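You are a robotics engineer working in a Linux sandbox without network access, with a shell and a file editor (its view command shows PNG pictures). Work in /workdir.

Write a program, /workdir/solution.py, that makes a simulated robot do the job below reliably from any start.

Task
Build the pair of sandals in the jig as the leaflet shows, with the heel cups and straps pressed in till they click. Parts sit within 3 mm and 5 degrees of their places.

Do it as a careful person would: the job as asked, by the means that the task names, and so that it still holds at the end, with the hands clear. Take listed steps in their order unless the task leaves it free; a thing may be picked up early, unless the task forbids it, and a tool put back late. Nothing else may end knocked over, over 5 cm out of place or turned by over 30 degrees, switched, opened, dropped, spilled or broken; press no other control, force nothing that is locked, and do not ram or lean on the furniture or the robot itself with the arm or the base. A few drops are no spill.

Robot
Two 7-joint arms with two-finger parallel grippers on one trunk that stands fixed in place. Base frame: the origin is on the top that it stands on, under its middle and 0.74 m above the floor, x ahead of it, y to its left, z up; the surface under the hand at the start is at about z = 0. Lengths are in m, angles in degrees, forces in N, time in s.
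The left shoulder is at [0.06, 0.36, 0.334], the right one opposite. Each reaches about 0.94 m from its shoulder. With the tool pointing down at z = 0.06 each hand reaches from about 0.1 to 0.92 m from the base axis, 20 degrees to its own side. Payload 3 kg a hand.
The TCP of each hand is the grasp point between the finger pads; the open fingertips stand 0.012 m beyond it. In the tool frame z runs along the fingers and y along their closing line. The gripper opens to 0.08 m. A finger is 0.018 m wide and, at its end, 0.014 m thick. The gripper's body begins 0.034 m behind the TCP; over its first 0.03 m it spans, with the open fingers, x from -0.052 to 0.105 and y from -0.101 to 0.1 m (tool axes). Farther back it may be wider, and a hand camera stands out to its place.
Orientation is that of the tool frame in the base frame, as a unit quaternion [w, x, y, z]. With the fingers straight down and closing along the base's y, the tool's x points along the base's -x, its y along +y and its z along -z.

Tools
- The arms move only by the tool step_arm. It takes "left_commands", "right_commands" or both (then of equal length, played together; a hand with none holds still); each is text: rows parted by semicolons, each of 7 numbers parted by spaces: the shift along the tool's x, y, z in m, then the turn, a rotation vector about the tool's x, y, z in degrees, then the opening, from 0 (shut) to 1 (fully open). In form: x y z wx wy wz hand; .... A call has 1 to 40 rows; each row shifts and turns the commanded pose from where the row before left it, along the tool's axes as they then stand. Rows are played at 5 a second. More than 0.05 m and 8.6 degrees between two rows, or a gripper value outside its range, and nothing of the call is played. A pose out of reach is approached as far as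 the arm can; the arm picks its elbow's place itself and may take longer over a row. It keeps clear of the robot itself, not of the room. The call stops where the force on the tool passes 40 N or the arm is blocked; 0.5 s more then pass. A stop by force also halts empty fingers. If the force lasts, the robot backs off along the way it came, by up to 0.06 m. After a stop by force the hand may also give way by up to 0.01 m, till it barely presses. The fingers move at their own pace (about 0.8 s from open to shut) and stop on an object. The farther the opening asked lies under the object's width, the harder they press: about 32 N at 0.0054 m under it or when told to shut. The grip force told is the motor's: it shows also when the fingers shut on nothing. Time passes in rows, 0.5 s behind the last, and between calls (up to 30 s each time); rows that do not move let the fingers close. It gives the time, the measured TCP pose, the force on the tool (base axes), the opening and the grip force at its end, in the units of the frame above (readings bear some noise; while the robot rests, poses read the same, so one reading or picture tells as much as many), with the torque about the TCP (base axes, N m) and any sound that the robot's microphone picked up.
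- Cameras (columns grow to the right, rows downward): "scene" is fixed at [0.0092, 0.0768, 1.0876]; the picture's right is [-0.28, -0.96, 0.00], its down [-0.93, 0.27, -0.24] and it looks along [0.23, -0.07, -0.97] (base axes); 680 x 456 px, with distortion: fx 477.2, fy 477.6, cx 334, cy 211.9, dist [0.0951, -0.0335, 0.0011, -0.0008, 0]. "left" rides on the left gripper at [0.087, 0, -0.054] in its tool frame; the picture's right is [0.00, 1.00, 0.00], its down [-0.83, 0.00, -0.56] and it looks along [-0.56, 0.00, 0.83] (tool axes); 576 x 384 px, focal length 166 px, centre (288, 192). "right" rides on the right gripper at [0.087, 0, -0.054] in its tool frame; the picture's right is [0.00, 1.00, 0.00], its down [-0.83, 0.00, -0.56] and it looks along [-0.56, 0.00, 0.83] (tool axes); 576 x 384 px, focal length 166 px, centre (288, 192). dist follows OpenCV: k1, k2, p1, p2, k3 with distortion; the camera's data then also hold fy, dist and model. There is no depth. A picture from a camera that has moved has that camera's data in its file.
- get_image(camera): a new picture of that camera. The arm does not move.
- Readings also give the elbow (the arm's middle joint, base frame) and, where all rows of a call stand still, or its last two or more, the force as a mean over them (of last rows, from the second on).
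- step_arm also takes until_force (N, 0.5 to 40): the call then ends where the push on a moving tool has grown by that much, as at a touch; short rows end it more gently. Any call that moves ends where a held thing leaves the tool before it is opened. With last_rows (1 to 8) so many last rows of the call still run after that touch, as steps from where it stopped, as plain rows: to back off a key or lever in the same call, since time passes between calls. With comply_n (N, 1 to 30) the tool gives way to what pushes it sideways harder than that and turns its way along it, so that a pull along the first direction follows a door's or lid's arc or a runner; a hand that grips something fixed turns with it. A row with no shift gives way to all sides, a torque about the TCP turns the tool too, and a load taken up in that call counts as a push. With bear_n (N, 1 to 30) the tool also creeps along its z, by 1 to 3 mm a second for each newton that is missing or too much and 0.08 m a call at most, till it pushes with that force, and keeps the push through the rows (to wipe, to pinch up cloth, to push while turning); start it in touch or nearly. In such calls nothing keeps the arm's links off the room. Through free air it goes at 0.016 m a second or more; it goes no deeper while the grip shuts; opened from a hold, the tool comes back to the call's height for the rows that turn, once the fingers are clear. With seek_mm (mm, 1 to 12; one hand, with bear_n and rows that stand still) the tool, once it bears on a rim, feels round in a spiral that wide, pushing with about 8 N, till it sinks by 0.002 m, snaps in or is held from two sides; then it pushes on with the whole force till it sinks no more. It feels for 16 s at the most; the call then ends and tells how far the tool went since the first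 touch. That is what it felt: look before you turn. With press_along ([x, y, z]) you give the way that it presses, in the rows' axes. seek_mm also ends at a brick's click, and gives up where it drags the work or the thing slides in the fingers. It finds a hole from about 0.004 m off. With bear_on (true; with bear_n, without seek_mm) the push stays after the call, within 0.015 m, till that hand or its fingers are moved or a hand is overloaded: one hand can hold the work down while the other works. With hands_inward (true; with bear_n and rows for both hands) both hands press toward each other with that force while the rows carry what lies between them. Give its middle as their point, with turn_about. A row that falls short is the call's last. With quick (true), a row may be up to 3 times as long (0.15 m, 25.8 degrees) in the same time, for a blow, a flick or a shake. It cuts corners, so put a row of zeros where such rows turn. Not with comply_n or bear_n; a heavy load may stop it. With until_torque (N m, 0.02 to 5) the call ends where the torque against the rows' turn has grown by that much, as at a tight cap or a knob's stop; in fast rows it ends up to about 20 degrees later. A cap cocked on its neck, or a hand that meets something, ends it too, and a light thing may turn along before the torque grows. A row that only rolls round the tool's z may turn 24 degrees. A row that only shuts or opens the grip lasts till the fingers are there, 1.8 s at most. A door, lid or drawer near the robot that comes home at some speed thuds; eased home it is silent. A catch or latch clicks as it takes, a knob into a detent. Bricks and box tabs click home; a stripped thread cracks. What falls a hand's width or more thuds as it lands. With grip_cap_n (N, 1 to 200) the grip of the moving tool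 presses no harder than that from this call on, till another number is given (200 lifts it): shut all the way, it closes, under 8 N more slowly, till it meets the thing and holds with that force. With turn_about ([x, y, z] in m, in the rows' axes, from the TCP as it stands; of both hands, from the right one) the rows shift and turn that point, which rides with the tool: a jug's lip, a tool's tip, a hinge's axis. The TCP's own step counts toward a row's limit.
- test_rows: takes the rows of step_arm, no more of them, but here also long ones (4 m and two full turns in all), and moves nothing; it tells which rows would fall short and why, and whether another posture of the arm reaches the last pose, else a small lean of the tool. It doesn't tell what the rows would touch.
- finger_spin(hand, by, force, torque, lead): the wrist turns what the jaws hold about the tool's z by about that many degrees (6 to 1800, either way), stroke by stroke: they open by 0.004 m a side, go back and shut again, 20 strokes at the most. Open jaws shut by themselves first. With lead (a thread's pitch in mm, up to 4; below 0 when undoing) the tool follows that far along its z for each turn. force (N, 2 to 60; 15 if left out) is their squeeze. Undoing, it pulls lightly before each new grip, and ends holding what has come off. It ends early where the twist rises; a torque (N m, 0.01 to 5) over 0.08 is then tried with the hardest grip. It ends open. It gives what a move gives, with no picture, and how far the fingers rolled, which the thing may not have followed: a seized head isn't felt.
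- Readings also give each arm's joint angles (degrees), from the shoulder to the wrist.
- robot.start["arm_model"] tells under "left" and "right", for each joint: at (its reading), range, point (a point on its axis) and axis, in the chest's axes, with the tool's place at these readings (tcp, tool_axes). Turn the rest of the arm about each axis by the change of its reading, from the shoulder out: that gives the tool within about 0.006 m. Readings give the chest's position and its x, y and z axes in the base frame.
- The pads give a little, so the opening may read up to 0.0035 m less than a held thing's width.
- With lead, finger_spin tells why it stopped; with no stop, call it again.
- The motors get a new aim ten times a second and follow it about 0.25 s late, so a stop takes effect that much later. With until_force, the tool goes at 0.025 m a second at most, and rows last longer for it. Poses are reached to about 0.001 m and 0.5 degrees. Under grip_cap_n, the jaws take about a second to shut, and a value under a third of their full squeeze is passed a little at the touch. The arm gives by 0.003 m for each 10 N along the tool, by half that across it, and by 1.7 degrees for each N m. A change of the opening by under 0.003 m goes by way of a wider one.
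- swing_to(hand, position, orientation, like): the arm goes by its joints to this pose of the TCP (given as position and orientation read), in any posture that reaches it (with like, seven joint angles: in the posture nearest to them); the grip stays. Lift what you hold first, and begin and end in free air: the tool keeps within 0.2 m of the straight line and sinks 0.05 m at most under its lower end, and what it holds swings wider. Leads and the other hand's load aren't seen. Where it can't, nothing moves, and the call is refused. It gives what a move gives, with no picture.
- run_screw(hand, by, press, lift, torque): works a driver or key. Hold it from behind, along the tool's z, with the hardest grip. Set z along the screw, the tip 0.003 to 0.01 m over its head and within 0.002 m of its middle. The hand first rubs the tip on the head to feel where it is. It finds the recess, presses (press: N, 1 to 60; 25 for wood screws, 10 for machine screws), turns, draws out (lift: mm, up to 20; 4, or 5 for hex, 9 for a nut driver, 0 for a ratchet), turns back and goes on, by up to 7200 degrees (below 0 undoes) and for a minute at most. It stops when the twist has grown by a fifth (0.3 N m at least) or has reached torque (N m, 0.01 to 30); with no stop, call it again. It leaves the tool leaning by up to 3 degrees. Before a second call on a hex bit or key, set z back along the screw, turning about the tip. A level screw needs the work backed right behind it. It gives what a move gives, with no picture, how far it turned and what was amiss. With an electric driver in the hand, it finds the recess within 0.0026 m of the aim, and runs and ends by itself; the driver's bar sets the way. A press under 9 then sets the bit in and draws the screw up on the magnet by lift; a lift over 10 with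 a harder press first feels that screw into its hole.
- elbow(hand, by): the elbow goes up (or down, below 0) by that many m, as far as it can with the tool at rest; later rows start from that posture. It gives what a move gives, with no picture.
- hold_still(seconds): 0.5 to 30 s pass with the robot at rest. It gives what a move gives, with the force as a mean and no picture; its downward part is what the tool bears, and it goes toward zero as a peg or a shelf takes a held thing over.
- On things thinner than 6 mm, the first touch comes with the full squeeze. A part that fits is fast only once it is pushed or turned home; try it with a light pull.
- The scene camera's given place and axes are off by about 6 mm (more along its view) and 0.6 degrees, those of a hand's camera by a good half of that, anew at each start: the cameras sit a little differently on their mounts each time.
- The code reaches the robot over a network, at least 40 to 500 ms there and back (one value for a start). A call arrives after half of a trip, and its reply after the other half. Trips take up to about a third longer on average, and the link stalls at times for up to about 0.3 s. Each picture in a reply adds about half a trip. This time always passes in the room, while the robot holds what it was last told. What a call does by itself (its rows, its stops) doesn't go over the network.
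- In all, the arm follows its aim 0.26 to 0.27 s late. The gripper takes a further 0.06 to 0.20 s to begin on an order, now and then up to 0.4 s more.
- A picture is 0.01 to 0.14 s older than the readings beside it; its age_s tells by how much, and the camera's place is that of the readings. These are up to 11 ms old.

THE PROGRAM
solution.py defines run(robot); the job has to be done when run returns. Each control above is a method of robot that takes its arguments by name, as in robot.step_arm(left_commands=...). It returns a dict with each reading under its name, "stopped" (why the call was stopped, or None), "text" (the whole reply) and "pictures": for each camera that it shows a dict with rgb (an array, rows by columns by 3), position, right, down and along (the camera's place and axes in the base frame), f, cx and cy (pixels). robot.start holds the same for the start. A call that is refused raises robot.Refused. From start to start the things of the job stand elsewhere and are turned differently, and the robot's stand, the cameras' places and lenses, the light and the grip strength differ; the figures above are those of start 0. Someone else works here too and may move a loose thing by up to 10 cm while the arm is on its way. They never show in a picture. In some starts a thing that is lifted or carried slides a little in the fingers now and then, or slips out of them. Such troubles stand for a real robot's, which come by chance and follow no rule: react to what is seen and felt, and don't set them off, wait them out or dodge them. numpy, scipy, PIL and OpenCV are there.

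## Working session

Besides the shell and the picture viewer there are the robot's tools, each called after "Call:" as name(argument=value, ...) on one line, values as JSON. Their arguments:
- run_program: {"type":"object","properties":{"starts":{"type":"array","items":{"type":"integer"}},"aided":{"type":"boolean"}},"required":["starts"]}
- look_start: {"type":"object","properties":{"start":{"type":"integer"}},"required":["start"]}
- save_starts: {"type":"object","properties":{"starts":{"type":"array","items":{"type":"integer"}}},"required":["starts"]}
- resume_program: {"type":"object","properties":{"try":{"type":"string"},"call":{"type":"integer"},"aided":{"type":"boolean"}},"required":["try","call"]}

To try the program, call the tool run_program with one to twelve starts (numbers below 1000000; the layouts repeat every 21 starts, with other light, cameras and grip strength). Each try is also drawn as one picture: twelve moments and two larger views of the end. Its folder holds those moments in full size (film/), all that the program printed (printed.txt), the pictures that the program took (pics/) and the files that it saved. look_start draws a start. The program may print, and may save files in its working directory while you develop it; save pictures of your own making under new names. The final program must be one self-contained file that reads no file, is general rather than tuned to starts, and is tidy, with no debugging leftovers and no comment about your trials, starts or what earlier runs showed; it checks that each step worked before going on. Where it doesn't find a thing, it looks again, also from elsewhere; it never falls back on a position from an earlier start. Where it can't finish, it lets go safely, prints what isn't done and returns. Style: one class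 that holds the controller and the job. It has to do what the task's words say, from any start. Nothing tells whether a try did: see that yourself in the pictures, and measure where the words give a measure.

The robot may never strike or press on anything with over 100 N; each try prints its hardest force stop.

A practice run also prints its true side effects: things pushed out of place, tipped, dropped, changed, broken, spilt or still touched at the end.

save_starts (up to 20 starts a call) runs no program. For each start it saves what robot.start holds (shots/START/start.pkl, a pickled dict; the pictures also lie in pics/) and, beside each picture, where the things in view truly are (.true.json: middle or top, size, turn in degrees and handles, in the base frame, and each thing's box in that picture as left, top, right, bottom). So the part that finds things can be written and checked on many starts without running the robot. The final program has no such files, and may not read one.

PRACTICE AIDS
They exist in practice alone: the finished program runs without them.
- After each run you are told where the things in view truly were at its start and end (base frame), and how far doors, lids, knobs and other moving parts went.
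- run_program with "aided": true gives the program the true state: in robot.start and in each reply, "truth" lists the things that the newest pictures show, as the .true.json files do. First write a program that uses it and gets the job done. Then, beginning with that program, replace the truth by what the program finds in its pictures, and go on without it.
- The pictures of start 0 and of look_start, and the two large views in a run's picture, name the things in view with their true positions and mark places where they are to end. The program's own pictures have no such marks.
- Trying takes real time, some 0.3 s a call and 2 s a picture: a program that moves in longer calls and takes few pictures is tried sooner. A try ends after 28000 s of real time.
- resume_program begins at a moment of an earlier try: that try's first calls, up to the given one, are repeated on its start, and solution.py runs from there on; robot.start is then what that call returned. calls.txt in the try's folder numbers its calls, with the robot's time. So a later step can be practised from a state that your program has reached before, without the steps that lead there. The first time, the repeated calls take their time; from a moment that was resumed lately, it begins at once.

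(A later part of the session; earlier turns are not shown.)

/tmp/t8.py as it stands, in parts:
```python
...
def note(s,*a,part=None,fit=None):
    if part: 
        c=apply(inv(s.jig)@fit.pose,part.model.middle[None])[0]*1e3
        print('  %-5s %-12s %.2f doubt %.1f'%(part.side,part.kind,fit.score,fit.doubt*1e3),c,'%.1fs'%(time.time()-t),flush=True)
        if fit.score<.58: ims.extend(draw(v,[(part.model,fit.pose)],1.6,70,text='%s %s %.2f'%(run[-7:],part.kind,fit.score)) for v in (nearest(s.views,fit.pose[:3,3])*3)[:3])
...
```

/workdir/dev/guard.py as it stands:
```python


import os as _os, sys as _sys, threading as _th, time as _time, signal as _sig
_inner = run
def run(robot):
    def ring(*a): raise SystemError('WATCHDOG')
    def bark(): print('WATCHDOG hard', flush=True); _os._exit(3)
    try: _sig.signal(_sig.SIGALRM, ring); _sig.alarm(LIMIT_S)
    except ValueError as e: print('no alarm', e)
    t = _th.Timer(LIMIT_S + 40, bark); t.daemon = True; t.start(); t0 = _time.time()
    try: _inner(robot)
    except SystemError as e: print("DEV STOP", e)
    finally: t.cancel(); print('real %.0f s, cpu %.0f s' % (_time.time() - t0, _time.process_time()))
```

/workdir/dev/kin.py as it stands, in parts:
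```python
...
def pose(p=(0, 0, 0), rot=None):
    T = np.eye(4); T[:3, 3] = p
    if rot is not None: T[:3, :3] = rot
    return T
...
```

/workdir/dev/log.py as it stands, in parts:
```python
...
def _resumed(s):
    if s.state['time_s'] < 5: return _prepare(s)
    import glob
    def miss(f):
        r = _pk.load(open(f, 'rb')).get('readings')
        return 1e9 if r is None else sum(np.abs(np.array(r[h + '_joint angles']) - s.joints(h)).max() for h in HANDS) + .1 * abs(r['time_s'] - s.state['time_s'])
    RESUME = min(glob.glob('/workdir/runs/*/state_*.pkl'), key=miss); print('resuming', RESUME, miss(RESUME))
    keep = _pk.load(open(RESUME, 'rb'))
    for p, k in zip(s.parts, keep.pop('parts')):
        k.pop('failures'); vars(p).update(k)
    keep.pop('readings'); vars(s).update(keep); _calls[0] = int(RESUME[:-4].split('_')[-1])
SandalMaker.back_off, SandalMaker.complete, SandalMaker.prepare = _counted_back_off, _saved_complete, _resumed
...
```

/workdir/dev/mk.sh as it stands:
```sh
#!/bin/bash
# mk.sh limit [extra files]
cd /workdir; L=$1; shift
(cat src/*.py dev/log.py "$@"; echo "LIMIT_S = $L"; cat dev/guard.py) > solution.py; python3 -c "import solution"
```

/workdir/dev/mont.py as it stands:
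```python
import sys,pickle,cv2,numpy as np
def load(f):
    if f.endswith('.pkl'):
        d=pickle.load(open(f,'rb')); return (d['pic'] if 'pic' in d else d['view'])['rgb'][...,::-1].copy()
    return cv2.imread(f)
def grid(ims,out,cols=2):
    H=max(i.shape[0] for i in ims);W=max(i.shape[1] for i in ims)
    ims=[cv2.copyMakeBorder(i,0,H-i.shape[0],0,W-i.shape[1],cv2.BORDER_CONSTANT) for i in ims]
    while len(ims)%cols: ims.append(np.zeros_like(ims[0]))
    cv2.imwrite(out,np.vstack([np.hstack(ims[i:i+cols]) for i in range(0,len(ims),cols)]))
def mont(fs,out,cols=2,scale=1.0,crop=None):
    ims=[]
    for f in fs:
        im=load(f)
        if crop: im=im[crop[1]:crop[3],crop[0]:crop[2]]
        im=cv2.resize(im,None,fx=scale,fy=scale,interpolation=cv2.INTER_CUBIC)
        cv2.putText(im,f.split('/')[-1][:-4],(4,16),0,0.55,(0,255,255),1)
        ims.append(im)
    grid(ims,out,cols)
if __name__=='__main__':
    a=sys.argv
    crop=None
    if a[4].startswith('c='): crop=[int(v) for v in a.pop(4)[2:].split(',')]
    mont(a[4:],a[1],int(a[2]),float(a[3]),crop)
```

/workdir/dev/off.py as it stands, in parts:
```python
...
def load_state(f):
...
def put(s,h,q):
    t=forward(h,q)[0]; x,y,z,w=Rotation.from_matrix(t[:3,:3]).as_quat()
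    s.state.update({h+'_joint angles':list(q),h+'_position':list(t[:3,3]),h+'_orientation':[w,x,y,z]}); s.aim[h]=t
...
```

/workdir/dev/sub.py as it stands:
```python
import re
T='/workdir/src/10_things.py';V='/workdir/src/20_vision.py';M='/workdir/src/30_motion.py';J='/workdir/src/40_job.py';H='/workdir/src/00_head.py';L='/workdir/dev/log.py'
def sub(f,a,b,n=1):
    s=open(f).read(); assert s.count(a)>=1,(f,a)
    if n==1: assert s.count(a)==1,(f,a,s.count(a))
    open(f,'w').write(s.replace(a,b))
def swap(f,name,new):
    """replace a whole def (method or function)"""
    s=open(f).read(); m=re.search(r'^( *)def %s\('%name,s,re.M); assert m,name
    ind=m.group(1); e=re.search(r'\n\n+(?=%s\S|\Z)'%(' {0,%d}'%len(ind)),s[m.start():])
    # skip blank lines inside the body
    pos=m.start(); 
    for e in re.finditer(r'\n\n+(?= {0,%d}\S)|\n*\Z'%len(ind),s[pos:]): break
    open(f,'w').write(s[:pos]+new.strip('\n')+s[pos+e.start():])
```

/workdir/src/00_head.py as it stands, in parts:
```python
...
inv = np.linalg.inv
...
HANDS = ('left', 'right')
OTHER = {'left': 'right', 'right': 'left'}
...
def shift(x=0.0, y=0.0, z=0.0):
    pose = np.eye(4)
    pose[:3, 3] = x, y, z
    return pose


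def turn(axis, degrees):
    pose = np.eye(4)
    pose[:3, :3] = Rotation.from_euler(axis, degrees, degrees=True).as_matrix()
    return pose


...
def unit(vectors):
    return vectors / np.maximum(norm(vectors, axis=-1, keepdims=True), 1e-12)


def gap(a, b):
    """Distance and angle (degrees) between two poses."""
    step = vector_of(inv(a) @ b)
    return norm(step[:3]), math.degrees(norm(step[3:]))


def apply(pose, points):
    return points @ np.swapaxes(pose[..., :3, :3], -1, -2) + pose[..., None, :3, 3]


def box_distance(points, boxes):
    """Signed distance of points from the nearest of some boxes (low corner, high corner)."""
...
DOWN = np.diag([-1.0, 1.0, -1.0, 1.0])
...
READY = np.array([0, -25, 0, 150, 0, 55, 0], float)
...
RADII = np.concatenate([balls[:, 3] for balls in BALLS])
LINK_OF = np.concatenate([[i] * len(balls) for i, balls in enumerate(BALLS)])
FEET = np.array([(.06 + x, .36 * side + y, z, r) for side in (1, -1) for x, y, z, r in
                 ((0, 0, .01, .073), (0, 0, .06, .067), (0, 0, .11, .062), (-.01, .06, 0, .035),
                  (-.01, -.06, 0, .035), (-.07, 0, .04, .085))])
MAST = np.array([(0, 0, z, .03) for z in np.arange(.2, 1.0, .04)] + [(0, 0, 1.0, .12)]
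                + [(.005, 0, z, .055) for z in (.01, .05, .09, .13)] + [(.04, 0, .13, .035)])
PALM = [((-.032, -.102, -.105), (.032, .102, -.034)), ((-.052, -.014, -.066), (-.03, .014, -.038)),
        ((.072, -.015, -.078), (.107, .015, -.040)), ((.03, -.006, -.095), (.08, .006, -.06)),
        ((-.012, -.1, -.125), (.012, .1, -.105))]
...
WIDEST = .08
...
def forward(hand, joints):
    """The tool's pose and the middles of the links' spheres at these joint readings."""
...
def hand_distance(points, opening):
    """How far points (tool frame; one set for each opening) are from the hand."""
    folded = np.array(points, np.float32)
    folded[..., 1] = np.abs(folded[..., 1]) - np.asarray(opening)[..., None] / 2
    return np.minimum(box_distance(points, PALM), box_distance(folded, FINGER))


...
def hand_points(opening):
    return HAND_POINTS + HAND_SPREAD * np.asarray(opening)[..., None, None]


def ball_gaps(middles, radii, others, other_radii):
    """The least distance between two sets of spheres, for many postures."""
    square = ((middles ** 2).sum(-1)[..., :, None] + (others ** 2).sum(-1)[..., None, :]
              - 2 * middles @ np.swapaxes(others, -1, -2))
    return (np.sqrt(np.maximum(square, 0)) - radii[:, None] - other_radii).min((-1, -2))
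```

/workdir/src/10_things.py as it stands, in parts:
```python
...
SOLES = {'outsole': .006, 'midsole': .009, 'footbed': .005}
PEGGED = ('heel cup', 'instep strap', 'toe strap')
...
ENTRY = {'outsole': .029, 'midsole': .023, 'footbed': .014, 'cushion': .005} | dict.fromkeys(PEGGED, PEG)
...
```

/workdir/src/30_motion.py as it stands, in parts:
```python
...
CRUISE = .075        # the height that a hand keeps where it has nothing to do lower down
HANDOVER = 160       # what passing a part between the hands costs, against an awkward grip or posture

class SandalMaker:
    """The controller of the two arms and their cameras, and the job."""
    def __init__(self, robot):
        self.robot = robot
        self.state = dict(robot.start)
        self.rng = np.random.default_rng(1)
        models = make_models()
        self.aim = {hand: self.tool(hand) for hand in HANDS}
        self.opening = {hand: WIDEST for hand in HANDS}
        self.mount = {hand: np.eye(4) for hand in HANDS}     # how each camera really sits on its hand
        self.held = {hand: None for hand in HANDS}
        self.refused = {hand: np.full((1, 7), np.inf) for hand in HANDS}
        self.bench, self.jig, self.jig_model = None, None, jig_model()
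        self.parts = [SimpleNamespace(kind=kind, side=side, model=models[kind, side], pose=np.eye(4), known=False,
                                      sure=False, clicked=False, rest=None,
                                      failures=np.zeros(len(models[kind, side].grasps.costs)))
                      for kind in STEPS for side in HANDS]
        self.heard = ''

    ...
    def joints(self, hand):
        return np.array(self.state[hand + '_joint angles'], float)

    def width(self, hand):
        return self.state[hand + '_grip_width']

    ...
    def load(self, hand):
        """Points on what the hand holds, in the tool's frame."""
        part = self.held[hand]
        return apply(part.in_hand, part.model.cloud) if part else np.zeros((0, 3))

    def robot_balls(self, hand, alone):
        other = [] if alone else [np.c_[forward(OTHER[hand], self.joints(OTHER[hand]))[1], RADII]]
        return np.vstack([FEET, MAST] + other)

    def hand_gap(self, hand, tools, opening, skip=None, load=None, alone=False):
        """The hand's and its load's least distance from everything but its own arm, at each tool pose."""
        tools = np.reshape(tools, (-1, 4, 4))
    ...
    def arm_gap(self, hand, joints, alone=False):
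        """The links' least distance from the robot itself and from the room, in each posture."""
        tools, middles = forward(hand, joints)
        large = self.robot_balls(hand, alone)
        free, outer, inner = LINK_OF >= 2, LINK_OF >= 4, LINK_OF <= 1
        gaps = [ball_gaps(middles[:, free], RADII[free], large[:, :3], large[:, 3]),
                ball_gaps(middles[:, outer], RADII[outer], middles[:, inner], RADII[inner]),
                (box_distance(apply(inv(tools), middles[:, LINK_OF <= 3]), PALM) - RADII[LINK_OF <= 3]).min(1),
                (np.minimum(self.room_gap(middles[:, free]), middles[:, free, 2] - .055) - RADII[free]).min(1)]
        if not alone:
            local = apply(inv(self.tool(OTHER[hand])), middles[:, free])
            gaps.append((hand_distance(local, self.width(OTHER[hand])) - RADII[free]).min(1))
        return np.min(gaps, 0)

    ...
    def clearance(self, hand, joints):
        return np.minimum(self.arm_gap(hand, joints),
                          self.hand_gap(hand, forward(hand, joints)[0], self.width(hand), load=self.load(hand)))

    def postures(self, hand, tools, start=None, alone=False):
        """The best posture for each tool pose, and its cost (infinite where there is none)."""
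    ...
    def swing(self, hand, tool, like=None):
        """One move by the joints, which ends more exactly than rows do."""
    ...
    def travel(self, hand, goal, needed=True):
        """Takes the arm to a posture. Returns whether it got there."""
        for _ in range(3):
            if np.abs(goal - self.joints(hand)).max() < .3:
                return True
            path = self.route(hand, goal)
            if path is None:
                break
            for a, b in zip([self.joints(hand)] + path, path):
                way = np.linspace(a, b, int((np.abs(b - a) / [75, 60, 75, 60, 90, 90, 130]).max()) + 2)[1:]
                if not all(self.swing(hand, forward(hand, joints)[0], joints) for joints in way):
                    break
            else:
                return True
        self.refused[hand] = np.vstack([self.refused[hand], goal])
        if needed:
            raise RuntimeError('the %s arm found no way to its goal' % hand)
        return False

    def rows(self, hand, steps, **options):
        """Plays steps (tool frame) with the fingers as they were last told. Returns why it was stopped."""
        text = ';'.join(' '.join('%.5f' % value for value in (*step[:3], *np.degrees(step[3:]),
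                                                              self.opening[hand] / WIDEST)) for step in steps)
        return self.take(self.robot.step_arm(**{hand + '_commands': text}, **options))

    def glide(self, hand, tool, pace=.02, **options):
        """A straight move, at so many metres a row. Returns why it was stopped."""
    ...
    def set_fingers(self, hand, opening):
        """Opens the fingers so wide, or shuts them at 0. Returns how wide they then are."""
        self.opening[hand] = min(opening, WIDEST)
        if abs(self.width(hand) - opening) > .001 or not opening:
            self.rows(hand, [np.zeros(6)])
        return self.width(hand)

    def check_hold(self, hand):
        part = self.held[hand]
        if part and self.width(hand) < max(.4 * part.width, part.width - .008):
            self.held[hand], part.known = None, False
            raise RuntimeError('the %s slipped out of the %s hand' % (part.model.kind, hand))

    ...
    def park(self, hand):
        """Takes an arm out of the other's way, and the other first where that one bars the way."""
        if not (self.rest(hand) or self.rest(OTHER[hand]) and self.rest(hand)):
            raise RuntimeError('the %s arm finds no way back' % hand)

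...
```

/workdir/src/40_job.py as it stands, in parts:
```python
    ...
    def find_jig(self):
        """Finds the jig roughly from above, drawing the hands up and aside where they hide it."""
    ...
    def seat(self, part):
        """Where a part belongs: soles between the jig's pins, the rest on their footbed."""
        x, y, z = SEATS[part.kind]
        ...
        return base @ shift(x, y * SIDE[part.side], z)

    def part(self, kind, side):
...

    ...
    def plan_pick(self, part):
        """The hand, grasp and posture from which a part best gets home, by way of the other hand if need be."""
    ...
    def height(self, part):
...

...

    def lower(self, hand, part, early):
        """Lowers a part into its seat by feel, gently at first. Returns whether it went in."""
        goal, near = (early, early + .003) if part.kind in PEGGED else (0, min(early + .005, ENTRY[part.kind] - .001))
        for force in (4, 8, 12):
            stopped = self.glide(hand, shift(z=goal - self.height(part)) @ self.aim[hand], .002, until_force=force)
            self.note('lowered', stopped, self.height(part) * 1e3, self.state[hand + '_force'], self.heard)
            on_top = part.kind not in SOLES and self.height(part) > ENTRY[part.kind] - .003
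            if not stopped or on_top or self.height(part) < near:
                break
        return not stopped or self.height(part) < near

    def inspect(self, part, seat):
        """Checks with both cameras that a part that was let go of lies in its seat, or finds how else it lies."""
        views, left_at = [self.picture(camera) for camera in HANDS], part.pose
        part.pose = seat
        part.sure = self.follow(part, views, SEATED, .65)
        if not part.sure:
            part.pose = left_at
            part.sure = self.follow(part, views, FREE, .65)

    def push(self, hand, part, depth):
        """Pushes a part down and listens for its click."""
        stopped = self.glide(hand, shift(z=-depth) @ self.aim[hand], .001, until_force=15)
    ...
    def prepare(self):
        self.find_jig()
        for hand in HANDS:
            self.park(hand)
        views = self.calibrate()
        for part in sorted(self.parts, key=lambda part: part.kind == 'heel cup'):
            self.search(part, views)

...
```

View /workdir/runs/018_start8/film.png

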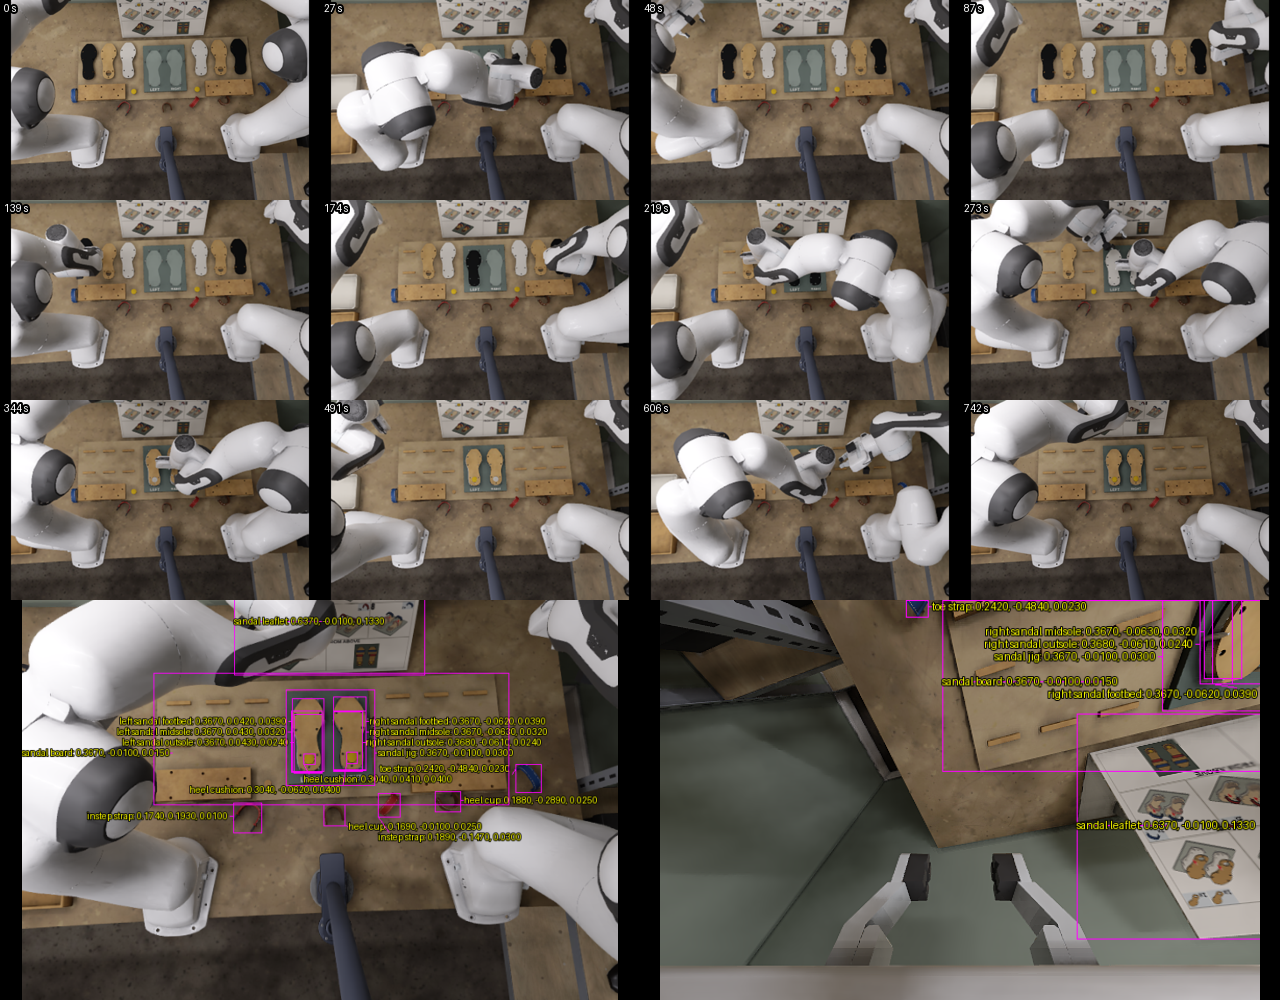

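```bash
cd /workdir; export OMP_NUM_THREADS=1 OPENBLAS_NUM_THREADS=1; grep -h "refused" runs/01[5-8]_*/printed.txt | cut -c1-150 | sort | uniq | head -30; cat > /tmp/p2.py <<'E'
exec(open('dev/off.py').read())
s=load_state('runs/018_start8/state_397.pkl')
put(s,'right',READY+[-15,-15,0,-5,0,0,0])
for h,q in [('left',[59,54,17,77,14,67,53]),('left',[58,40,23,104,-22,41,-36]),('left',[8,4,-47,158,-106,-4,5]),('left',[10,15,-58,163,-126,-15,5]),('right',[-28,-34,67,121,109,-20,0])]:
  for rest in ([-15,-15,0,-5,0,0,0],[-15,0,0,0,0,0,0]):
    put(s,OTHER[h],READY+rest)
    q=np.array(q,float); t,m=forward(h,q)
    def hg(b): return (hand_distance(apply(inv(t),b[:,:3]),.02)-b[:,3]).min()*1e3
    oth=np.c_[forward(OTHER[h],s.joints(OTHER[h]))[1],RADII]
    free=LINK_OF>=2
    print(h,q,t[:3,3],'hand-feet %.0f hand-mast %.0f hand-other %.0f hand-own %.0f'%(hg(FEET),hg(MAST),hg(oth),hg(np.c_[m,RADII][LINK_OF<=3])),'hand-link5 %.0f'%hg(np.c_[m,RADII][LINK_OF==4]),'arm-feet %.0f arm-mast %.0f arm-other %.0f'%tuple(1e3*ball_gaps(m[free],RADII[free],b[:,:3],b[:,3]) for b in (FEET,MAST,oth)), 'own %.0f'%(1e3*ball_gaps(m[LINK_OF>=4],RADII[LINK_OF>=4],m[LINK_OF<=1],RADII[LINK_OF<=1])))
E
python3 /tmp/p2.py; grep -n "test_rows" -r dev/*.py | head -5
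```

```text
      refused c271 swing_to it found no way there; nothing moved [-28. -34.  67. 121. 109. -20.  -0.]
      refused c287 swing_to it found no way there; nothing moved [   8.    4.  -47.  158. -106.   -4.    5.]
      refused c290 swing_to it found no way there; nothing moved [  10.   15.  -58.  163. -126.  -15.    5.]
      refused c291 swing_to it found no way there; nothing moved [  10.   15.  -58.  163. -126.  -15.    5.]
      refused c408 swing_to it found no way there; nothing moved [59. 54. 17. 77. 14. 67. 53.]
      refused c410 swing_to it found no way there; nothing moved [60. 55. 17. 77. 14. 66. 53.]
      refused c412 swing_to it found no way there; nothing moved [60. 55. 17. 77. 14. 66. 53.]
      refused c429 swing_to it found no way there; nothing moved [59. 54. 17. 78. 14. 66. 53.]
      refused c431 swing_to it found no way there; nothing moved [59. 55. 17. 78. 14. 65. 53.]
      refused c433 swing_to it found no way there; nothing moved [59. 55. 17. 78. 14. 65. 53.]
      refused c447 swing_to it found no way there; nothing moved [ 58.  40.  23. 104. -22.  41. -36.]
      refused c448 swing_to it found no way there; nothing moved [ 58.  40.  23. 104. -22.  41. -36.]
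      refused c449 swing_to it found no way there; nothing moved [ 58.  40.  23. 104. -22.  41. -36.]
left [59. 54. 17. 77. 14. 67. 53.] [ 0.21 -0.31  0.07] hand-feet 41 hand-mast 236 hand-other 29 hand-own 273 hand-link5 57 arm-feet 126 arm-mast 74 arm-other 35 own 232
left [59. 54. 17. 77. 14. 67. 53.] [ 0.21 -0.31  0.07] hand-feet 41 hand-mast 236 hand-other 29 hand-own 273 hand-link5 57 arm-feet 126 arm-mast 74 arm-other 35 own 232
left [ 58.  40.  23. 104. -22.  41. -36.] [ 0.18 -0.27  0.08] hand-feet 30 hand-mast 162 hand-other 35 hand-own 312 hand-link5 34 arm-feet 72 arm-mast 76 arm-other 1 own 208
left [ 58.  40.  23. 104. -22.  41. -36.] [ 0.18 -0.27  0.08] hand-feet 30 hand-mast 162 hand-other 35 hand-own 312 hand-link5 34 arm-feet 72 arm-mast 76 arm-other 1 own 208
left [   8.    4.  -47.  158. -106.   -4.    5.] [0.38 0.51 0.11] hand-feet 170 hand-mast 447 hand-other 698 hand-own 161 hand-link5 64 arm-feet 180 arm-mast 279 arm-other 535 own 61
left [   8.    4.  -47.  158. -106.   -4.    5.] [0.38 0.51 0.11] hand-feet 170 hand-mast 447 hand-other 698 hand-own 161 hand-link5 64 arm-feet 180 arm-mast 279 arm-other 547 own 61
left [  10.   15.  -58.  163. -126.  -15.    5.] [0.25 0.48 0.06] hand-feet 52 hand-mast 393 hand-other 681 hand-own 55 hand-link5 64 arm-feet 131 arm-mast 282 arm-other 538 own 37
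left [  10.   15.  -58.  163. -126.  -15.    5.] [0.25 0.48 0.06] hand-feet 52 hand-mast 393 hand-other 681 hand-own 55 hand-link5 64 arm-feet 131 arm-mast 282 arm-other 546 own 37
right [-28. -34.  67. 121. 109. -20.   0.] [ 0.51 -0.07  0.58] hand-feet 501 hand-mast 358 hand-other 288 hand-own 293 hand-link5 62 arm-feet 297 arm-mast 56 arm-other 229 own 183
right [-28. -34.  67. 121. 109. -20.   0.] [ 0.51 -0.07  0.58] hand-feet 501 hand-mast 358 hand-other 292 hand-own 293 hand-link5 62 arm-feet 297 arm-mast 56 arm-other 251 own 183
dev/e3.py:6:        rep = robot.test_rows(**{h + '_commands': b.txt([list(R0.T @ (np.array(p) - p0)) + list(rv) + [1]])})
```

```bash
cd /workdir; export OMP_NUM_THREADS=1 OPENBLAS_NUM_THREADS=1; python3 - <<'E'
import pickle
s=pickle.load(open('shots/0/start.pkl','rb'))
for j in s['arm_model']['left']['joints'] if 'joints' in s['arm_model']['left'] else [s['arm_model']['left']]: print(j)
E
cat > dev/x1.py <<'E'
def _gaps(s,h):
    q=s.joints(h); t,m=forward(h,q); t=s.tool(h); w=s.width(h)
    def hg(b): return (hand_distance(apply(inv(t),b[:,:3]),w)-b[:,3]).min()*1e3
    oth=np.c_[forward(OTHER[h],s.joints(OTHER[h]))[1],RADII]; free=LINK_OF>=2
    hh=hand_distance(apply(inv(t)@s.tool(OTHER[h]),hand_points(s.width(OTHER[h]))),w).min()*1e3
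    return 'hand: feet %.0f mast %.0f other %.0f own %.0f hand %.0f'%(hg(FEET),hg(MAST),hg(oth),hg(np.c_[m,RADII][LINK_OF<=3]),hh)+' arm: feet %.0f mast %.0f other %.0f'%tuple(1e3*ball_gaps(m[free],RADII[free],b[:,:3],b[:,3]) for b in (FEET,MAST,oth))+' own %.0f'%(1e3*ball_gaps(m[LINK_OF>=4],RADII[LINK_OF>=4],m[LINK_OF<=1],RADII[LINK_OF<=1]))+' q %s'%np.round(q)
def _probe(s,h,tool,way,name):
    way=unit(np.array(way,float))
    # start where my own clearance is 7 cm
    for k in range(60):
        j,c=s.postures(h,tool)
        if c[0]<np.inf and s.clearance(h,j)[0]<.075: break
        tool=shift(*way*.005)@tool
    if c[0]==np.inf or not s.travel(h,j[0],needed=False): print(name,'no start'); return
    t0=tool
    for k in range(25):
        if s.clearance(h,s.joints(h)[None])[0]<.008: print(name,'swing OK to',_gaps(s,h)); break
        tool=shift(*way*.005)@tool
        try:
            if not s.swing(h,tool): print(name,'swing refused after',_gaps(s,h)); break
        except RuntimeError as e: print(name,e,_gaps(s,h)); break
    for k in range(12):
        if s.clearance(h,s.joints(h)[None])[0]<.008: print(name,'rows OK to',_gaps(s,h)); break
        st=s.glide(h,shift(*way*.005)@s.aim[h],.005,until_force=5)
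        if st or gap(s.tool(h),s.aim[h])[0]>.003: print(name,'rows short',st,_gaps(s,h),s.state['text'][:300]); break
    s.aim[h]=s.tool(h); s.glide(h,shift(*-way*.06)@s.aim[h],.02)
def _x(s):
    s.bench=s.jig=shift(.367,-.01)
    for h in HANDS: s.set_fingers(h,.025); s.park(h)
    for yaw in (0,90,180):
        for z in (.12,.25):
            _probe(s,'left',shift(.36,-.3,z)@turn('z',yaw)@DOWN,(-1,-.15,0),'otherfoot yaw %d z %.2f'%(yaw,z))
    for yaw in (0,90,180):
        _probe(s,'left',shift(.25,.1,.12)@turn('z',yaw)@DOWN,(-.6,1,0),'ownfoot yaw %d'%yaw)
        _probe(s,'left',shift(.3,0,.12)@turn('z',yaw)@DOWN,(-1,0,0),'mast yaw %d'%yaw)
    s.park('left')
    for a,b in ((0,90),(0,0),(90,0)):
        tr=shift(.32,0,.25)@turn('x',45)@DOWN@turn('z',a)
        j,c=s.postures('right',tr)
        if c[0]<np.inf and s.travel('right',j[0],needed=False):
            _probe(s,'left',shift(.32,.2,.25)@turn('x',-45)@DOWN@turn('z',b),(0,-1,0),'hands %d %d'%(a,b))
        s.park('left')
SandalMaker.run=_x
E
dev/mk.sh 900 dev/x1.py
```

```text
{'at': [9.71, 12.84, 4.06, 113.51, -1.12, 53.68, 14.31], 'range': [[-164.0, 164.0], [-99.0, 99.0], [-164.0, 164.0], [6.0, 174.0], [-164.0, 164.0], [-33.0, 179.0], [-209.0, 119.0]], 'point': [[0.06, 0.36, 0.0], [0.06, 0.36, 0.0], [0.1292, 0.3482, 0.3081], [0.2073, 0.3289, 0.2898], [0.5549, 0.2418, 0.1289], [0.5549, 0.2418, 0.1289], [0.6401, 0.22, 0.0219]], 'axis': [[0.0, 0.0, -1.0], [0.1687, 0.9857, 0.0], [-0.2191, 0.0375, -0.975], [0.2362, 0.9716, -0.0157], [-0.7807, 0.1994, 0.5922], [0.2475, 0.9689, 0.0], [0.0, 0.0, 1.0]], 'slides': [False, False, False, False, False, False, False], 'tcp': [0.6401, 0.22, -0.0781], 'tool_axes': [[-1.0, 0.0003, 0.0], [0.0003, 1.0, 0.0], [0.0, 0.0, -1.0]]}
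```

Call:
run_program(starts=[8], aided=true)

```text
start 8: the program ran to its end; ended at 448 s after 363 calls; force stops 0; side effects: none; picture: runs/019_start8/film.png
truly, at the start (base frame, m): left sandal outsole middle [0.412, 0.365, 0.02], turned 0.0 degrees; left sandal midsole middle [0.412, 0.17, 0.022], turned 0.0 degrees; left sandal footbed middle [0.412, 0.268, 0.02], turned 0.0 degrees; heel cushion middle [0.252, 0.145, 0.021], turned -90.0 degrees; right sandal outsole middle [0.412, -0.385, 0.02], turned 0.0 degrees; right sandal midsole middle [0.412, -0.19, 0.022], turned 0.0 degrees; right sandal footbed middle [0.412, -0.288, 0.02], turned 0.0 degrees; heel cushion middle [0.252, -0.165, 0.021], turned -90.0 degrees; heel cup middle [0.169, -0.01, 0.025], turned -167.0 degrees; instep strap middle [0.174, 0.193, 0.01], turned -74.0 degrees; toe strap middle [0.243, 0.427, 0.023], turned 93.0 degrees; heel cup middle [0.188, -0.289, 0.025], turned 19.0 degrees; instep strap middle [0.189, -0.147, 0.03], turned -130.0 degrees; toe strap middle [0.242, -0.484, 0.023], turned 118.0 degrees; sandal leaflet middle [0.637, -0.01, 0.133], turned -90.0 degrees; sandal jig middle [0.367, -0.01, 0.03], turned -90.0 degrees
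truly, at the end (base frame, m): left sandal outsole middle [0.412, 0.365, 0.02], turned 0.0 degrees; left sandal midsole middle [0.412, 0.17, 0.022], turned 0.0 degrees; left sandal footbed middle [0.412, 0.268, 0.02], turned 0.0 degrees; heel cushion middle [0.252, 0.145, 0.021], turned -90.0 degrees; right sandal outsole middle [0.412, -0.385, 0.02], turned 0.0 degrees; right sandal midsole middle [0.412, -0.19, 0.022], turned 0.0 degrees; right sandal footbed middle [0.412, -0.288, 0.02], turned 0.0 degrees; heel cushion middle [0.252, -0.165, 0.021], turned -90.0 degrees; heel cup middle [0.169, -0.01, 0.025], turned -167.0 degrees; instep strap middle [0.174, 0.193, 0.01], turned -74.0 degrees; toe strap middle [0.243, 0.427, 0.023], turned 93.0 degrees; heel cup middle [0.188, -0.289, 0.025], turned 19.0 degrees; instep strap middle [0.189, -0.147, 0.03], turned -130.0 degrees; toe strap middle [0.242, -0.484, 0.023], turned 118.0 degrees; sandal jig middle [0.367, -0.01, 0.03], turned -90.0 degrees; sandal board middle [0.367, -0.01, 0.015], turned -90.0 degrees
 13 q [-94.  14. 151. 172. 161. -21. -14.] time_s: 259.6
left_position: [0.1567, 0.2557, 0.1206]
left_orientation: [-0.001, 0.708, -0.706, 0.001]
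left_force: [-0.7, 0.1, -0.9]
left_torque: [0.03, 0.05, -0.04]
left_grip_width: 0.0249
left_finger_force: 0.0
left_joint angles: [-94.0, 13.8, 151.4, 172.1, 160.9, -20.9, -13.9]
left_elbow: [0.1004
mast yaw 90 swing OK to hand: feet 215 mast 6 other 188 own 231 hand 371 arm: feet 232 mast 55 other 205 own 84 q [ -27.   17.   91.  158.  -38.   28. -170.]
mast yaw 90 rows OK to hand: feet 215 mast 6 other 188 own 231 hand 371 arm: feet 232 mast 55 other 205 own 84 q [ -27.   17.   91.  158.  -38.   28. -170.]
      refused c257 swing_to it found no way there; nothing moved [ 142.   24. -108.  167. -130.  -30.  -13.]
ownfoot yaw 180 swing refused after hand: feet 54 mast 122 other 362 own 40 hand 518 arm: feet 140 mast 106 other 374 own 27 q [ 142.   24. -108.  167. -130.  -30.  -13.]
ownfoot yaw 180 rows short None hand: feet 45 mast 124 other 370 own 35 hand 529 arm: feet 131 mast 163 other 382 own 24 q [ 163.   11. -122.  165. -156.  -23.   18.] time_s: 320.7
left_position: [0.1799, 0.2163, 0.1207]
left_orientation: [0.001, 1.0, -0.001, 0.001]
left_force: [-0.1, 0.1, -0.9]
left_torque: [0.04, 0.0, 0.0]
left_grip_width: 0.0249
left_finger_force: 0.0
left_joint angles: [162.6, 10.6, -121.8, 164.7, -156.1, -22.7, 18.0]
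left_elbow: [0.0642, 0.2
mast yaw 180 swing OK to hand: feet 211 mast 48 other 170 own 192 hand 358 arm: feet 249 mast 4 other 180 own 102 q [  26.   -4.   49.  161.    6.   22. -112.]
mast yaw 180 rows OK to hand: feet 211 mast 48 other 170 own 192 hand 358 arm: feet 249 mast 4 other 180 own 102 q [  26.   -4.   49.  161.    6.   22. -112.]
hands 0 90 rows OK to hand: feet 269 mast 192 other 87 own 168 hand 6 arm: feet 296 mast 150 other 84 own 99 q [   4.  -31.   42.  162.   91.   48. -115.]
hands 0 0 swing OK to hand: feet 229 mast 213 other 105 own 136 hand 4 arm: feet 255 mast 135 other 142 own 84 q [-10. -44.  44. 168.  89.  64. -27.]
hands 0 0 rows OK to hand: feet 229 mast 213 other 105 own 136 hand 4 arm: feet 255 mast 135 other 142 own 84 q [-10. -44.  44. 168.  89.  64. -27.]
hands 90 0 swing OK to hand: feet 231 mast 211 other 99 own 140 hand 5 arm: feet 257 mast 134 other 136 own 85 q [-10. -44.  45. 167.  89.  64. -27.]
hands 90 0 rows OK to hand: feet 231 mast 211 other 99 own 140 hand 5 arm: feet 257 mast 134 other 136 own 85 q [-10. -44.  45. 167.  89.  64. -27.]
real 280 s, cpu 11 s
```

```bash
cd /workdir; grep "hand: feet\|no start" runs/019_start8/printed.txt | sed 's/time_s.*//' | cut -c1-190
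```

```text
otherfoot yaw 0 z 0.12 swing refused after hand: feet 76 mast 268 other 70 own 279 hand 99 arm: feet 167 mast 60 other 18 own 225 q [64. 43.  8. 87. -7. 50. 75.]
otherfoot yaw 0 z 0.25 no start
otherfoot yaw 90 z 0.12 swing refused after hand: feet 47 mast 268 other 41 own 335 hand 114 arm: feet 110 mast 134 other 24 own 225 q [  42.   50.   39.   88.  -36.   56. -177.]
otherfoot yaw 90 z 0.12 rows OK to hand: feet 17 mast 258 other 6 own 309 hand 126 arm: feet 88 mast 171 other 22 own 226 q [  29.   69.   69.   86.  -67.   71. -163.]
otherfoot yaw 90 z 0.25 swing OK to hand: feet 132 mast 289 other 11 own 325 hand 70 arm: feet 209 mast 134 other 7 own 227 q [  40.   41.   47.   84.  -31.   68. -179.]
otherfoot yaw 90 z 0.25 rows OK to hand: feet 132 mast 289 other 11 own 325 hand 70 arm: feet 209 mast 134 other 7 own 227 q [  40.   41.   47.   84.  -31.   68. -179.]
otherfoot yaw 180 z 0.12 swing refused after hand: feet 131 mast 271 other 128 own 281 hand 97 arm: feet 166 mast 49 other 18 own 225 q [  69.   43.    2.   87.   -2.   50. -108.]
otherfoot yaw 180 z 0.25 swing refused after hand: feet 129 mast 255 other 31 own 260 hand 85 arm: feet 212 mast 112 other 24 own 227 q [ 46.  38.  41.  86. -26.  66. -88.]
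otherfoot yaw 180 z 0.25 rows short None hand: feet 115 mast 244 other 14 own 256 hand 90 arm: feet 202 mast 115 other 31 own 226 q [ 40.  43.  53.  86. -35.  69. -82.] 
ownfoot yaw 0 rows OK to hand: feet 16 mast 140 other 404 own 6 hand 573 arm: feet 85 mast 166 other 366 own 16 q [ -96.   13.  152.  172.  163.  -21. -107.]
mast yaw 0 swing OK to hand: feet 212 mast 6 other 171 own 212 hand 354 arm: feet 252 mast 13 other 205 own 103 q [ 60.  -2.  12. 160.   2.  22.  71.]
mast yaw 0 rows OK to hand: feet 212 mast 6 other 171 own 212 hand 354 arm: feet 252 mast 13 other 205 own 103 q [ 60.  -2.  12. 160.   2.  22.  71.]
ownfoot yaw 90 rows short None hand: feet 23 mast 148 other 409 own 14 hand 582 arm: feet 89 mast 163 other 365 own 13 q [-94.  14. 151. 172. 161. -21. -14.] 
mast yaw 90 swing OK to hand: feet 215 mast 6 other 188 own 231 hand 371 arm: feet 232 mast 55 other 205 own 84 q [ -27.   17.   91.  158.  -38.   28. -170.]
mast yaw 90 rows OK to hand: feet 215 mast 6 other 188 own 231 hand 371 arm: feet 232 mast 55 other 205 own 84 q [ -27.   17.   91.  158.  -38.   28. -170.]
ownfoot yaw 180 swing refused after hand: feet 54 mast 122 other 362 own 40 hand 518 arm: feet 140 mast 106 other 374 own 27 q [ 142.   24. -108.  167. -130.  -30.  -13.]
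ownfoot yaw 180 rows short None hand: feet 45 mast 124 other 370 own 35 hand 529 arm: feet 131 mast 163 other 382 own 24 q [ 163.   11. -122.  165. -156.  -23.   18.] 
mast yaw 180 swing OK to hand: feet 211 mast 48 other 170 own 192 hand 358 arm: feet 249 mast 4 other 180 own 102 q [  26.   -4.   49.  161.    6.   22. -112.]
mast yaw 180 rows OK to hand: feet 211 mast 48 other 170 own 192 hand 358 arm: feet 249 mast 4 other 180 own 102 q [  26.   -4.   49.  161.    6.   22. -112.]
hands 0 90 rows OK to hand: feet 269 mast 192 other 87 own 168 hand 6 arm: feet 296 mast 150 other 84 own 99 q [   4.  -31.   42.  162.   91.   48. -115.]
hands 0 0 swing OK to hand: feet 229 mast 213 other 105 own 136 hand 4 arm: feet 255 mast 135 other 142 own 84 q [-10. -44.  44. 168.  89.  64. -27.]
hands 0 0 rows OK to hand: feet 229 mast 213 other 105 own 136 hand 4 arm: feet 255 mast 135 other 142 own 84 q [-10. -44.  44. 168.  89.  64. -27.]
hands 90 0 swing OK to hand: feet 231 mast 211 other 99 own 140 hand 5 arm: feet 257 mast 134 other 136 own 85 q [-10. -44.  45. 167.  89.  64. -27.]
hands 90 0 rows OK to hand: feet 231 mast 211 other 99 own 140 hand 5 arm: feet 257 mast 134 other 136 own 85 q [-10. -44.  45. 167.  89.  64. -27.]
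```

```bash
cd /workdir; export OMP_NUM_THREADS=1 OPENBLAS_NUM_THREADS=1; python3 - <<'E'
exec(open('dev/sub.py').read())
swap(M,'robot_balls','''
    def robot_balls(self, hand, alone):
        """The spheres of the robot's fixed parts and of the other arm, as it stands or at its rest."""
        other = self.rests[OTHER[hand]] if alone else self.joints(OTHER[hand])
        return np.vstack([FEET, MAST, np.c_[forward(OTHER[hand], other)[1], RADII + SHY]])
''')
sub(M,"RADII[outer], middles[:, inner], RADII[inner]),","RADII[outer], middles[:, inner], RADII[inner] + SHY),")
sub(M,"(box_distance(apply(inv(tools), middles[:, LINK_OF <= 3]), PALM) - RADII[LINK_OF <= 3]).min(1),","(box_distance(apply(inv(tools), middles[:, upper]), PALM) - RADII[upper] - SHY).min(1),")
sub(M,"free, outer, inner = LINK_OF >= 2, LINK_OF >= 4, LINK_OF <= 1","free, outer, inner, upper = LINK_OF >= 2, LINK_OF >= 4, LINK_OF <= 1, LINK_OF <= 3")
sub(M,"- RADII[free]).min(1))\n        return np.min","- RADII[free] - SHY).min(1))\n        return np.min")
sub(M,"HANDOVER = 160 ","SHY = .024           # how far the robot keeps its links from one another\nHANDOVER = 160 ")
sub(M,"        self.refused = {hand: np.full","        self.rests = {hand: READY for hand in HANDS}\n        self.refused = {hand: np.full")
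swap(M,'rest','''
    def choose_rests(self):
        """Gives each arm a resting posture as far out as the room allows."""
        rests = READY + np.array([(out, lean, 0, bend, 0, 0, 0) for out in (-15, 0, 12)
                                  for lean, bend in ((0, 0), (-15, -5))])
        for hand in HANDS:
            gaps = np.minimum(self.arm_gap(hand, rests, True),
                              self.hand_gap(hand, forward(hand, rests)[0], WIDEST, alone=True))
            self.rests[hand] = rests[np.argmax(np.minimum(gaps, .04))]

    def rest(self, hand):
        return np.abs(self.rests[hand] - self.joints(hand)).max() < 3 or self.travel(hand, self.rests[hand], False)
''')
sub(M,"""        for _ in range(3):
            if np.abs(goal - self.joints(hand)).max() < .3:""","""        for longest in np.outer((1, .5, .25), (75, 60, 75, 60, 90, 90, 130)):
            if np.abs(goal - self.joints(hand)).max() < .3:""")
sub(M,"(np.abs(b - a) / [75, 60, 75, 60, 90, 90, 130])","(np.abs(b - a) / longest)")
sub(J,"        self.find_jig()\n","        self.find_jig()\n        self.choose_rests()\n")
swap(J,'lower','''
    def lower(self, hand, part, early):
        """Lowers a part into its seat by feel, gently at first. Returns whether it went in."""
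        goal, near = (early, early + .003) if part.kind in PEGGED else (0, min(early + .005, ENTRY[part.kind] - .001))
        for force in (4, 8, 12):
            stopped = self.glide(hand, shift(z=goal - self.height(part)) @ self.aim[hand], .002, until_force=force)
            self.note('lowered', stopped, self.height(part) * 1e3, self.state[hand + '_force'], self.heard)
            if not stopped or self.height(part) < near:
                return True
            if part.kind not in SOLES and self.height(part) > ENTRY[part.kind] - .003:
                return part.kind == 'cushion' and self.feel_in(hand, part)
        return False

    def feel_in(self, hand, part):
        """Feels round for the hole with a part that stands on its rim. Returns whether it sank."""
        before = self.height(part)
        self.rows(hand, np.zeros((2, 6)), bear_n=8, seek_mm=2, press_along=(-self.tool(hand)[2, :3]).tolist())
        self.aim[hand] = self.tool(hand)
        self.check_hold(hand)
        self.note('felt', before * 1e3, self.height(part) * 1e3, (inv(self.seat(part)) @ part.pose)[:2, 3] * 1e3, self.state[hand + '_force'], [self.state['text'][-400:]])
        return self.height(part) < before - .001
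''')
sub(L,"    keep.pop('readings'); vars(s).update(keep);","    keep.pop('readings'); vars(s).update(keep); s.choose_rests();")
E
cat > /tmp/p2.py <<'E'
exec(open('dev/off.py').read())
s=load_state('runs/018_start8/state_397.pkl'); s.choose_rests(); print(s.rests)
for p in s.parts[8:]:
    if not p.known: print(p.kind,'unknown'); continue
    t=time.time(); print(p.kind,p.side,p.pose[:3,3],p.pose[:3,2])
    try: print(s.plan_pick(p),time.time()-t)
    except RuntimeError as e: print(e)
E
python3 /tmp/p2.py; dev/mk.sh 1500
```

```text
{'left': array([-15., -25.,   0., 150.,   0.,  55.,   0.]), 'right': array([-15., -25.,   0., 150.,   0.,  55.,   0.])}
heel cup right [ 0.19 -0.29  0.02] [ 0.   -0.01  1.  ]
pick plan left 44 102.56980636862878 onward 28.418078591330005 width 0.04530000000000001 tool z [-0.48 -0.16 -0.87]
('left', np.int64(44), array([ 34.69,  52.26,  40.99, 100.52,  -2.31,  39.8 ,  85.  ])) 1.2459371089935303
heel cup left [ 0.17 -0.01  0.02] [-0.   -0.01  1.  ]
pick plan left 0 56.34135107612522 onward 27.658193488051594 width 0.04530000000000001 tool z [ 0.    0.01 -1.  ]
('left', np.int64(0), array([ 29.35,  13.18,  37.93, 156.11, -31.94,  15.98, -69.5 ])) 1.3885819911956787
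instep strap left [0.16 0.2  0.01] [ 0.83 -0.55  0.01]
pick plan right 657 268.0373867523854 onward inf width 0.0038868476941756047 tool z [ 0.01 -0.   -1.  ]
('right', np.int64(657), array([ 68.9 ,  27.92,   8.65, 128.08, -10.7 ,  24.64, 107.5 ])) 4.311752796173096
instep strap right [ 0.19 -0.15  0.02] [-0.01 -0.03  1.  ]
pick plan left 176 44.4995970243897 onward 24.098633400642534 width 0.02 tool z [-0.18  0.19 -0.96]
('left', np.int64(176), array([ 67.23,  25.57,   6.34, 120.03,   5.67,  48.47,  29.  ])) 4.57088303565979
toe strap left [ 0.24 -0.48  0.02] [0.   0.01 1.  ]
pick plan right 182 76.91049879767053 onward 41.12731647845976 width 0.02 tool z [-0.63 -0.33 -0.7 ]
('right', np.int64(182), array([ 18.2 ,   8.36, -28.82, 161.37, -29.51,  52.54, -12.5 ])) 3.484706163406372
toe strap right [0.24 0.43 0.02] [-0. -0.  1.]
pick plan left 195 70.25690675664146 onward 41.848709305041524 width 0.02 tool z [-0.7  -0.03 -0.71]
('left', np.int64(195), array([-10.72,   8.58,  -1.97, 157.2 ,  -8.07,  58.86,  -3.  ])) 3.1211557388305664
```

Call:
resume_program(try="017_start8", call=211)

```text
start 8: the program ran to its end; ended at 782 s after 212 calls; force stops 3, the hardest at 40 N; side effects: sd pad right is still touched; picture: runs/020_start8/film.png
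truly, at the start (base frame, m): left sandal outsole middle [0.412, 0.365, 0.02], turned 0.0 degrees; left sandal midsole middle [0.412, 0.17, 0.022], turned 0.0 degrees; left sandal footbed middle [0.412, 0.268, 0.02], turned 0.0 degrees; heel cushion middle [0.252, 0.145, 0.021], turned -90.0 degrees; right sandal outsole middle [0.412, -0.385, 0.02], turned 0.0 degrees; right sandal midsole middle [0.412, -0.19, 0.022], turned 0.0 degrees; right sandal footbed middle [0.412, -0.288, 0.02], turned 0.0 degrees; heel cushion middle [0.252, -0.165, 0.021], turned -90.0 degrees; heel cup middle [0.169, -0.01, 0.025], turned -167.0 degrees; instep strap middle [0.174, 0.193, 0.01], turned -74.0 degrees; toe strap middle [0.243, 0.427, 0.023], turned 93.0 degrees; heel cup middle [0.188, -0.289, 0.025], turned 19.0 degrees; instep strap middle [0.189, -0.147, 0.03], turned -130.0 degrees; toe strap middle [0.242, -0.484, 0.023], turned 118.0 degrees; sandal leaflet middle [0.637, -0.01, 0.133], turned -90.0 degrees; sandal jig middle [0.367, -0.01, 0.03], turned -90.0 degrees
truly, at the end (base frame, m): left sandal outsole middle [0.368, 0.043, 0.024], turned 0.0 degrees; left sandal midsole middle [0.367, 0.043, 0.032], turned 0.0 degrees; left sandal footbed middle [0.367, 0.042, 0.039], turned 0.0 degrees; heel cushion middle [0.304, 0.041, 0.04], turned 16.0 degrees; right sandal outsole middle [0.368, -0.061, 0.024], turned -1.0 degrees; right sandal midsole middle [0.369, -0.06, 0.032], turned -1.0 degrees; right sandal footbed middle [0.369, -0.06, 0.039], turned -1.0 degrees; heel cushion middle [0.302, -0.052, 0.079], turned -111.0 degrees; heel cup middle [0.169, -0.01, 0.025], turned -167.0 degrees; instep strap middle [0.174, 0.193, 0.01], turned -74.0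 degrees; toe strap middle [0.243, 0.427, 0.023], turned 93.0 degrees; heel cup middle [0.188, -0.289, 0.025], turned 19.0 degrees; instep strap middle [0.189, -0.147, 0.03], turned -130.0 degrees; toe strap middle [0.242, -0.484, 0.023], turned 118.0 degrees; sandal board middle [0.367, -0.01, 0.015], turned -90.0 degrees; sandal jig middle [0.367, -0.01, 0.03], turned -90.0 degrees
-52.   35.9  -0.   -0.   -0.3]
  727 c403  align [-0.2295  0.1419  0.4417] 0.3807
      c404 step_arm stopped=stopped in row 3 (left hand): the force on the tool changed by as much as w heard=None
  729 c404  lowered stopped in row 3 (left hand):  6.876 [0.1, -0.4, 0.6] 
  746 c405  felt 6.876 6.747 [0.9313 5.245 ] [-3.6, -4.5, 7.6] ["nger_force: 0.1\nright_joint angles: [-30.8, 27.7, 35.9, 139.7, 53.2, 69.1, 12.4]\nright_elbow: [0.2605, -0.4235, 0.5816]\nleft joints allow a turn about the tool's z of: [230.0, -180.0]\nthe left tool went since the first touch: [0.0009, 0.0054, 0.0001]\nchest position: [-0.0001, 0.0002, 0.3341]\nchest axes: [[1.0, 0.0, 0.0001], [0.0, 1.0, 0.0], [-0.0001, 0.0, 1.0]]\nstops so far: 3, the hardest at 40 N"]
  749 c410 f053 fit right cushion 0.7942 doubt 2.89 moved 0.5297 [-59.9 -43.1  47.6   1.1   0.7 -21.9]
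  749 c410 f054 fit right footbed 0.8554 doubt 0.2352 moved 2.461 [  1.8 -51.3  35.8   0.   -0.1  -1. ]
  752 c411  align [ 0.2536 -0.4222  0.3554] 0.2179
  752 c413 f055 fit right cushion 0.7682 doubt 2.93 moved 0.5325 [-61.4 -49.3  43.7  -0.4  -0.  -20.9]
  752 c413 f056 fit right footbed 0.8116 doubt 0.2609 moved 0.2696 [  2.  -51.3  35.8  -0.   -0.1  -1.1]
      c414 step_arm stopped=stopped in row 3 (left hand): the force on the tool changed by as much as w heard=None
  755 c414  lowered stopped in row 3 (left hand):  7.387 [0.4, 0.7, 1.4] 
  770 c415  felt 7.387 7.269 [-5.2593  5.1847] [-3.2, -6.7, 8.8] ["ger_force: 0.1\nright_joint angles: [-38.0, 11.1, 43.7, 154.2, 50.9, 64.8, 20.6]\nright_elbow: [0.1878, -0.3889, 0.6349]\nleft joints allow a turn about the tool's z of: [230.0, -190.0]\nthe left tool went since the first touch: [-0.0049, 0.0056, 0.0002]\nchest position: [-0.0001, 0.0002, 0.3341]\nchest axes: [[1.0, 0.0, 0.0001], [0.0, 1.0, 0.0], [-0.0001, 0.0, 1.0]]\nstops so far: 3, the hardest at 40 N"]
  778 c422 f057 fit right cushion 0.8117 doubt 2.831 moved 0.7024 [-63.6 -40.1  46.4   0.7   0.6 -22. ]
  778 c422 f058 fit right footbed 0.8519 doubt 0.4312 moved 1.574 [  2.5 -50.5  36.   -0.   -0.1  -1.5]
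Trying again: the cushion has turned in the fingers.
      place:1557 <- complete:1649
  782 c423  offers 0 None
Trying again: the left arm found no way to its goal.
      travel:1071 <- set_down:1520 <- offer:1500 <- complete:1651
  782 c423  offers 0 None
Trying again: there is no room to put the cushion down.
      set_down:1519 <- offer:1500 <- complete:1651
DEV STOP too many troubles
real 828 s, cpu 77 s
```

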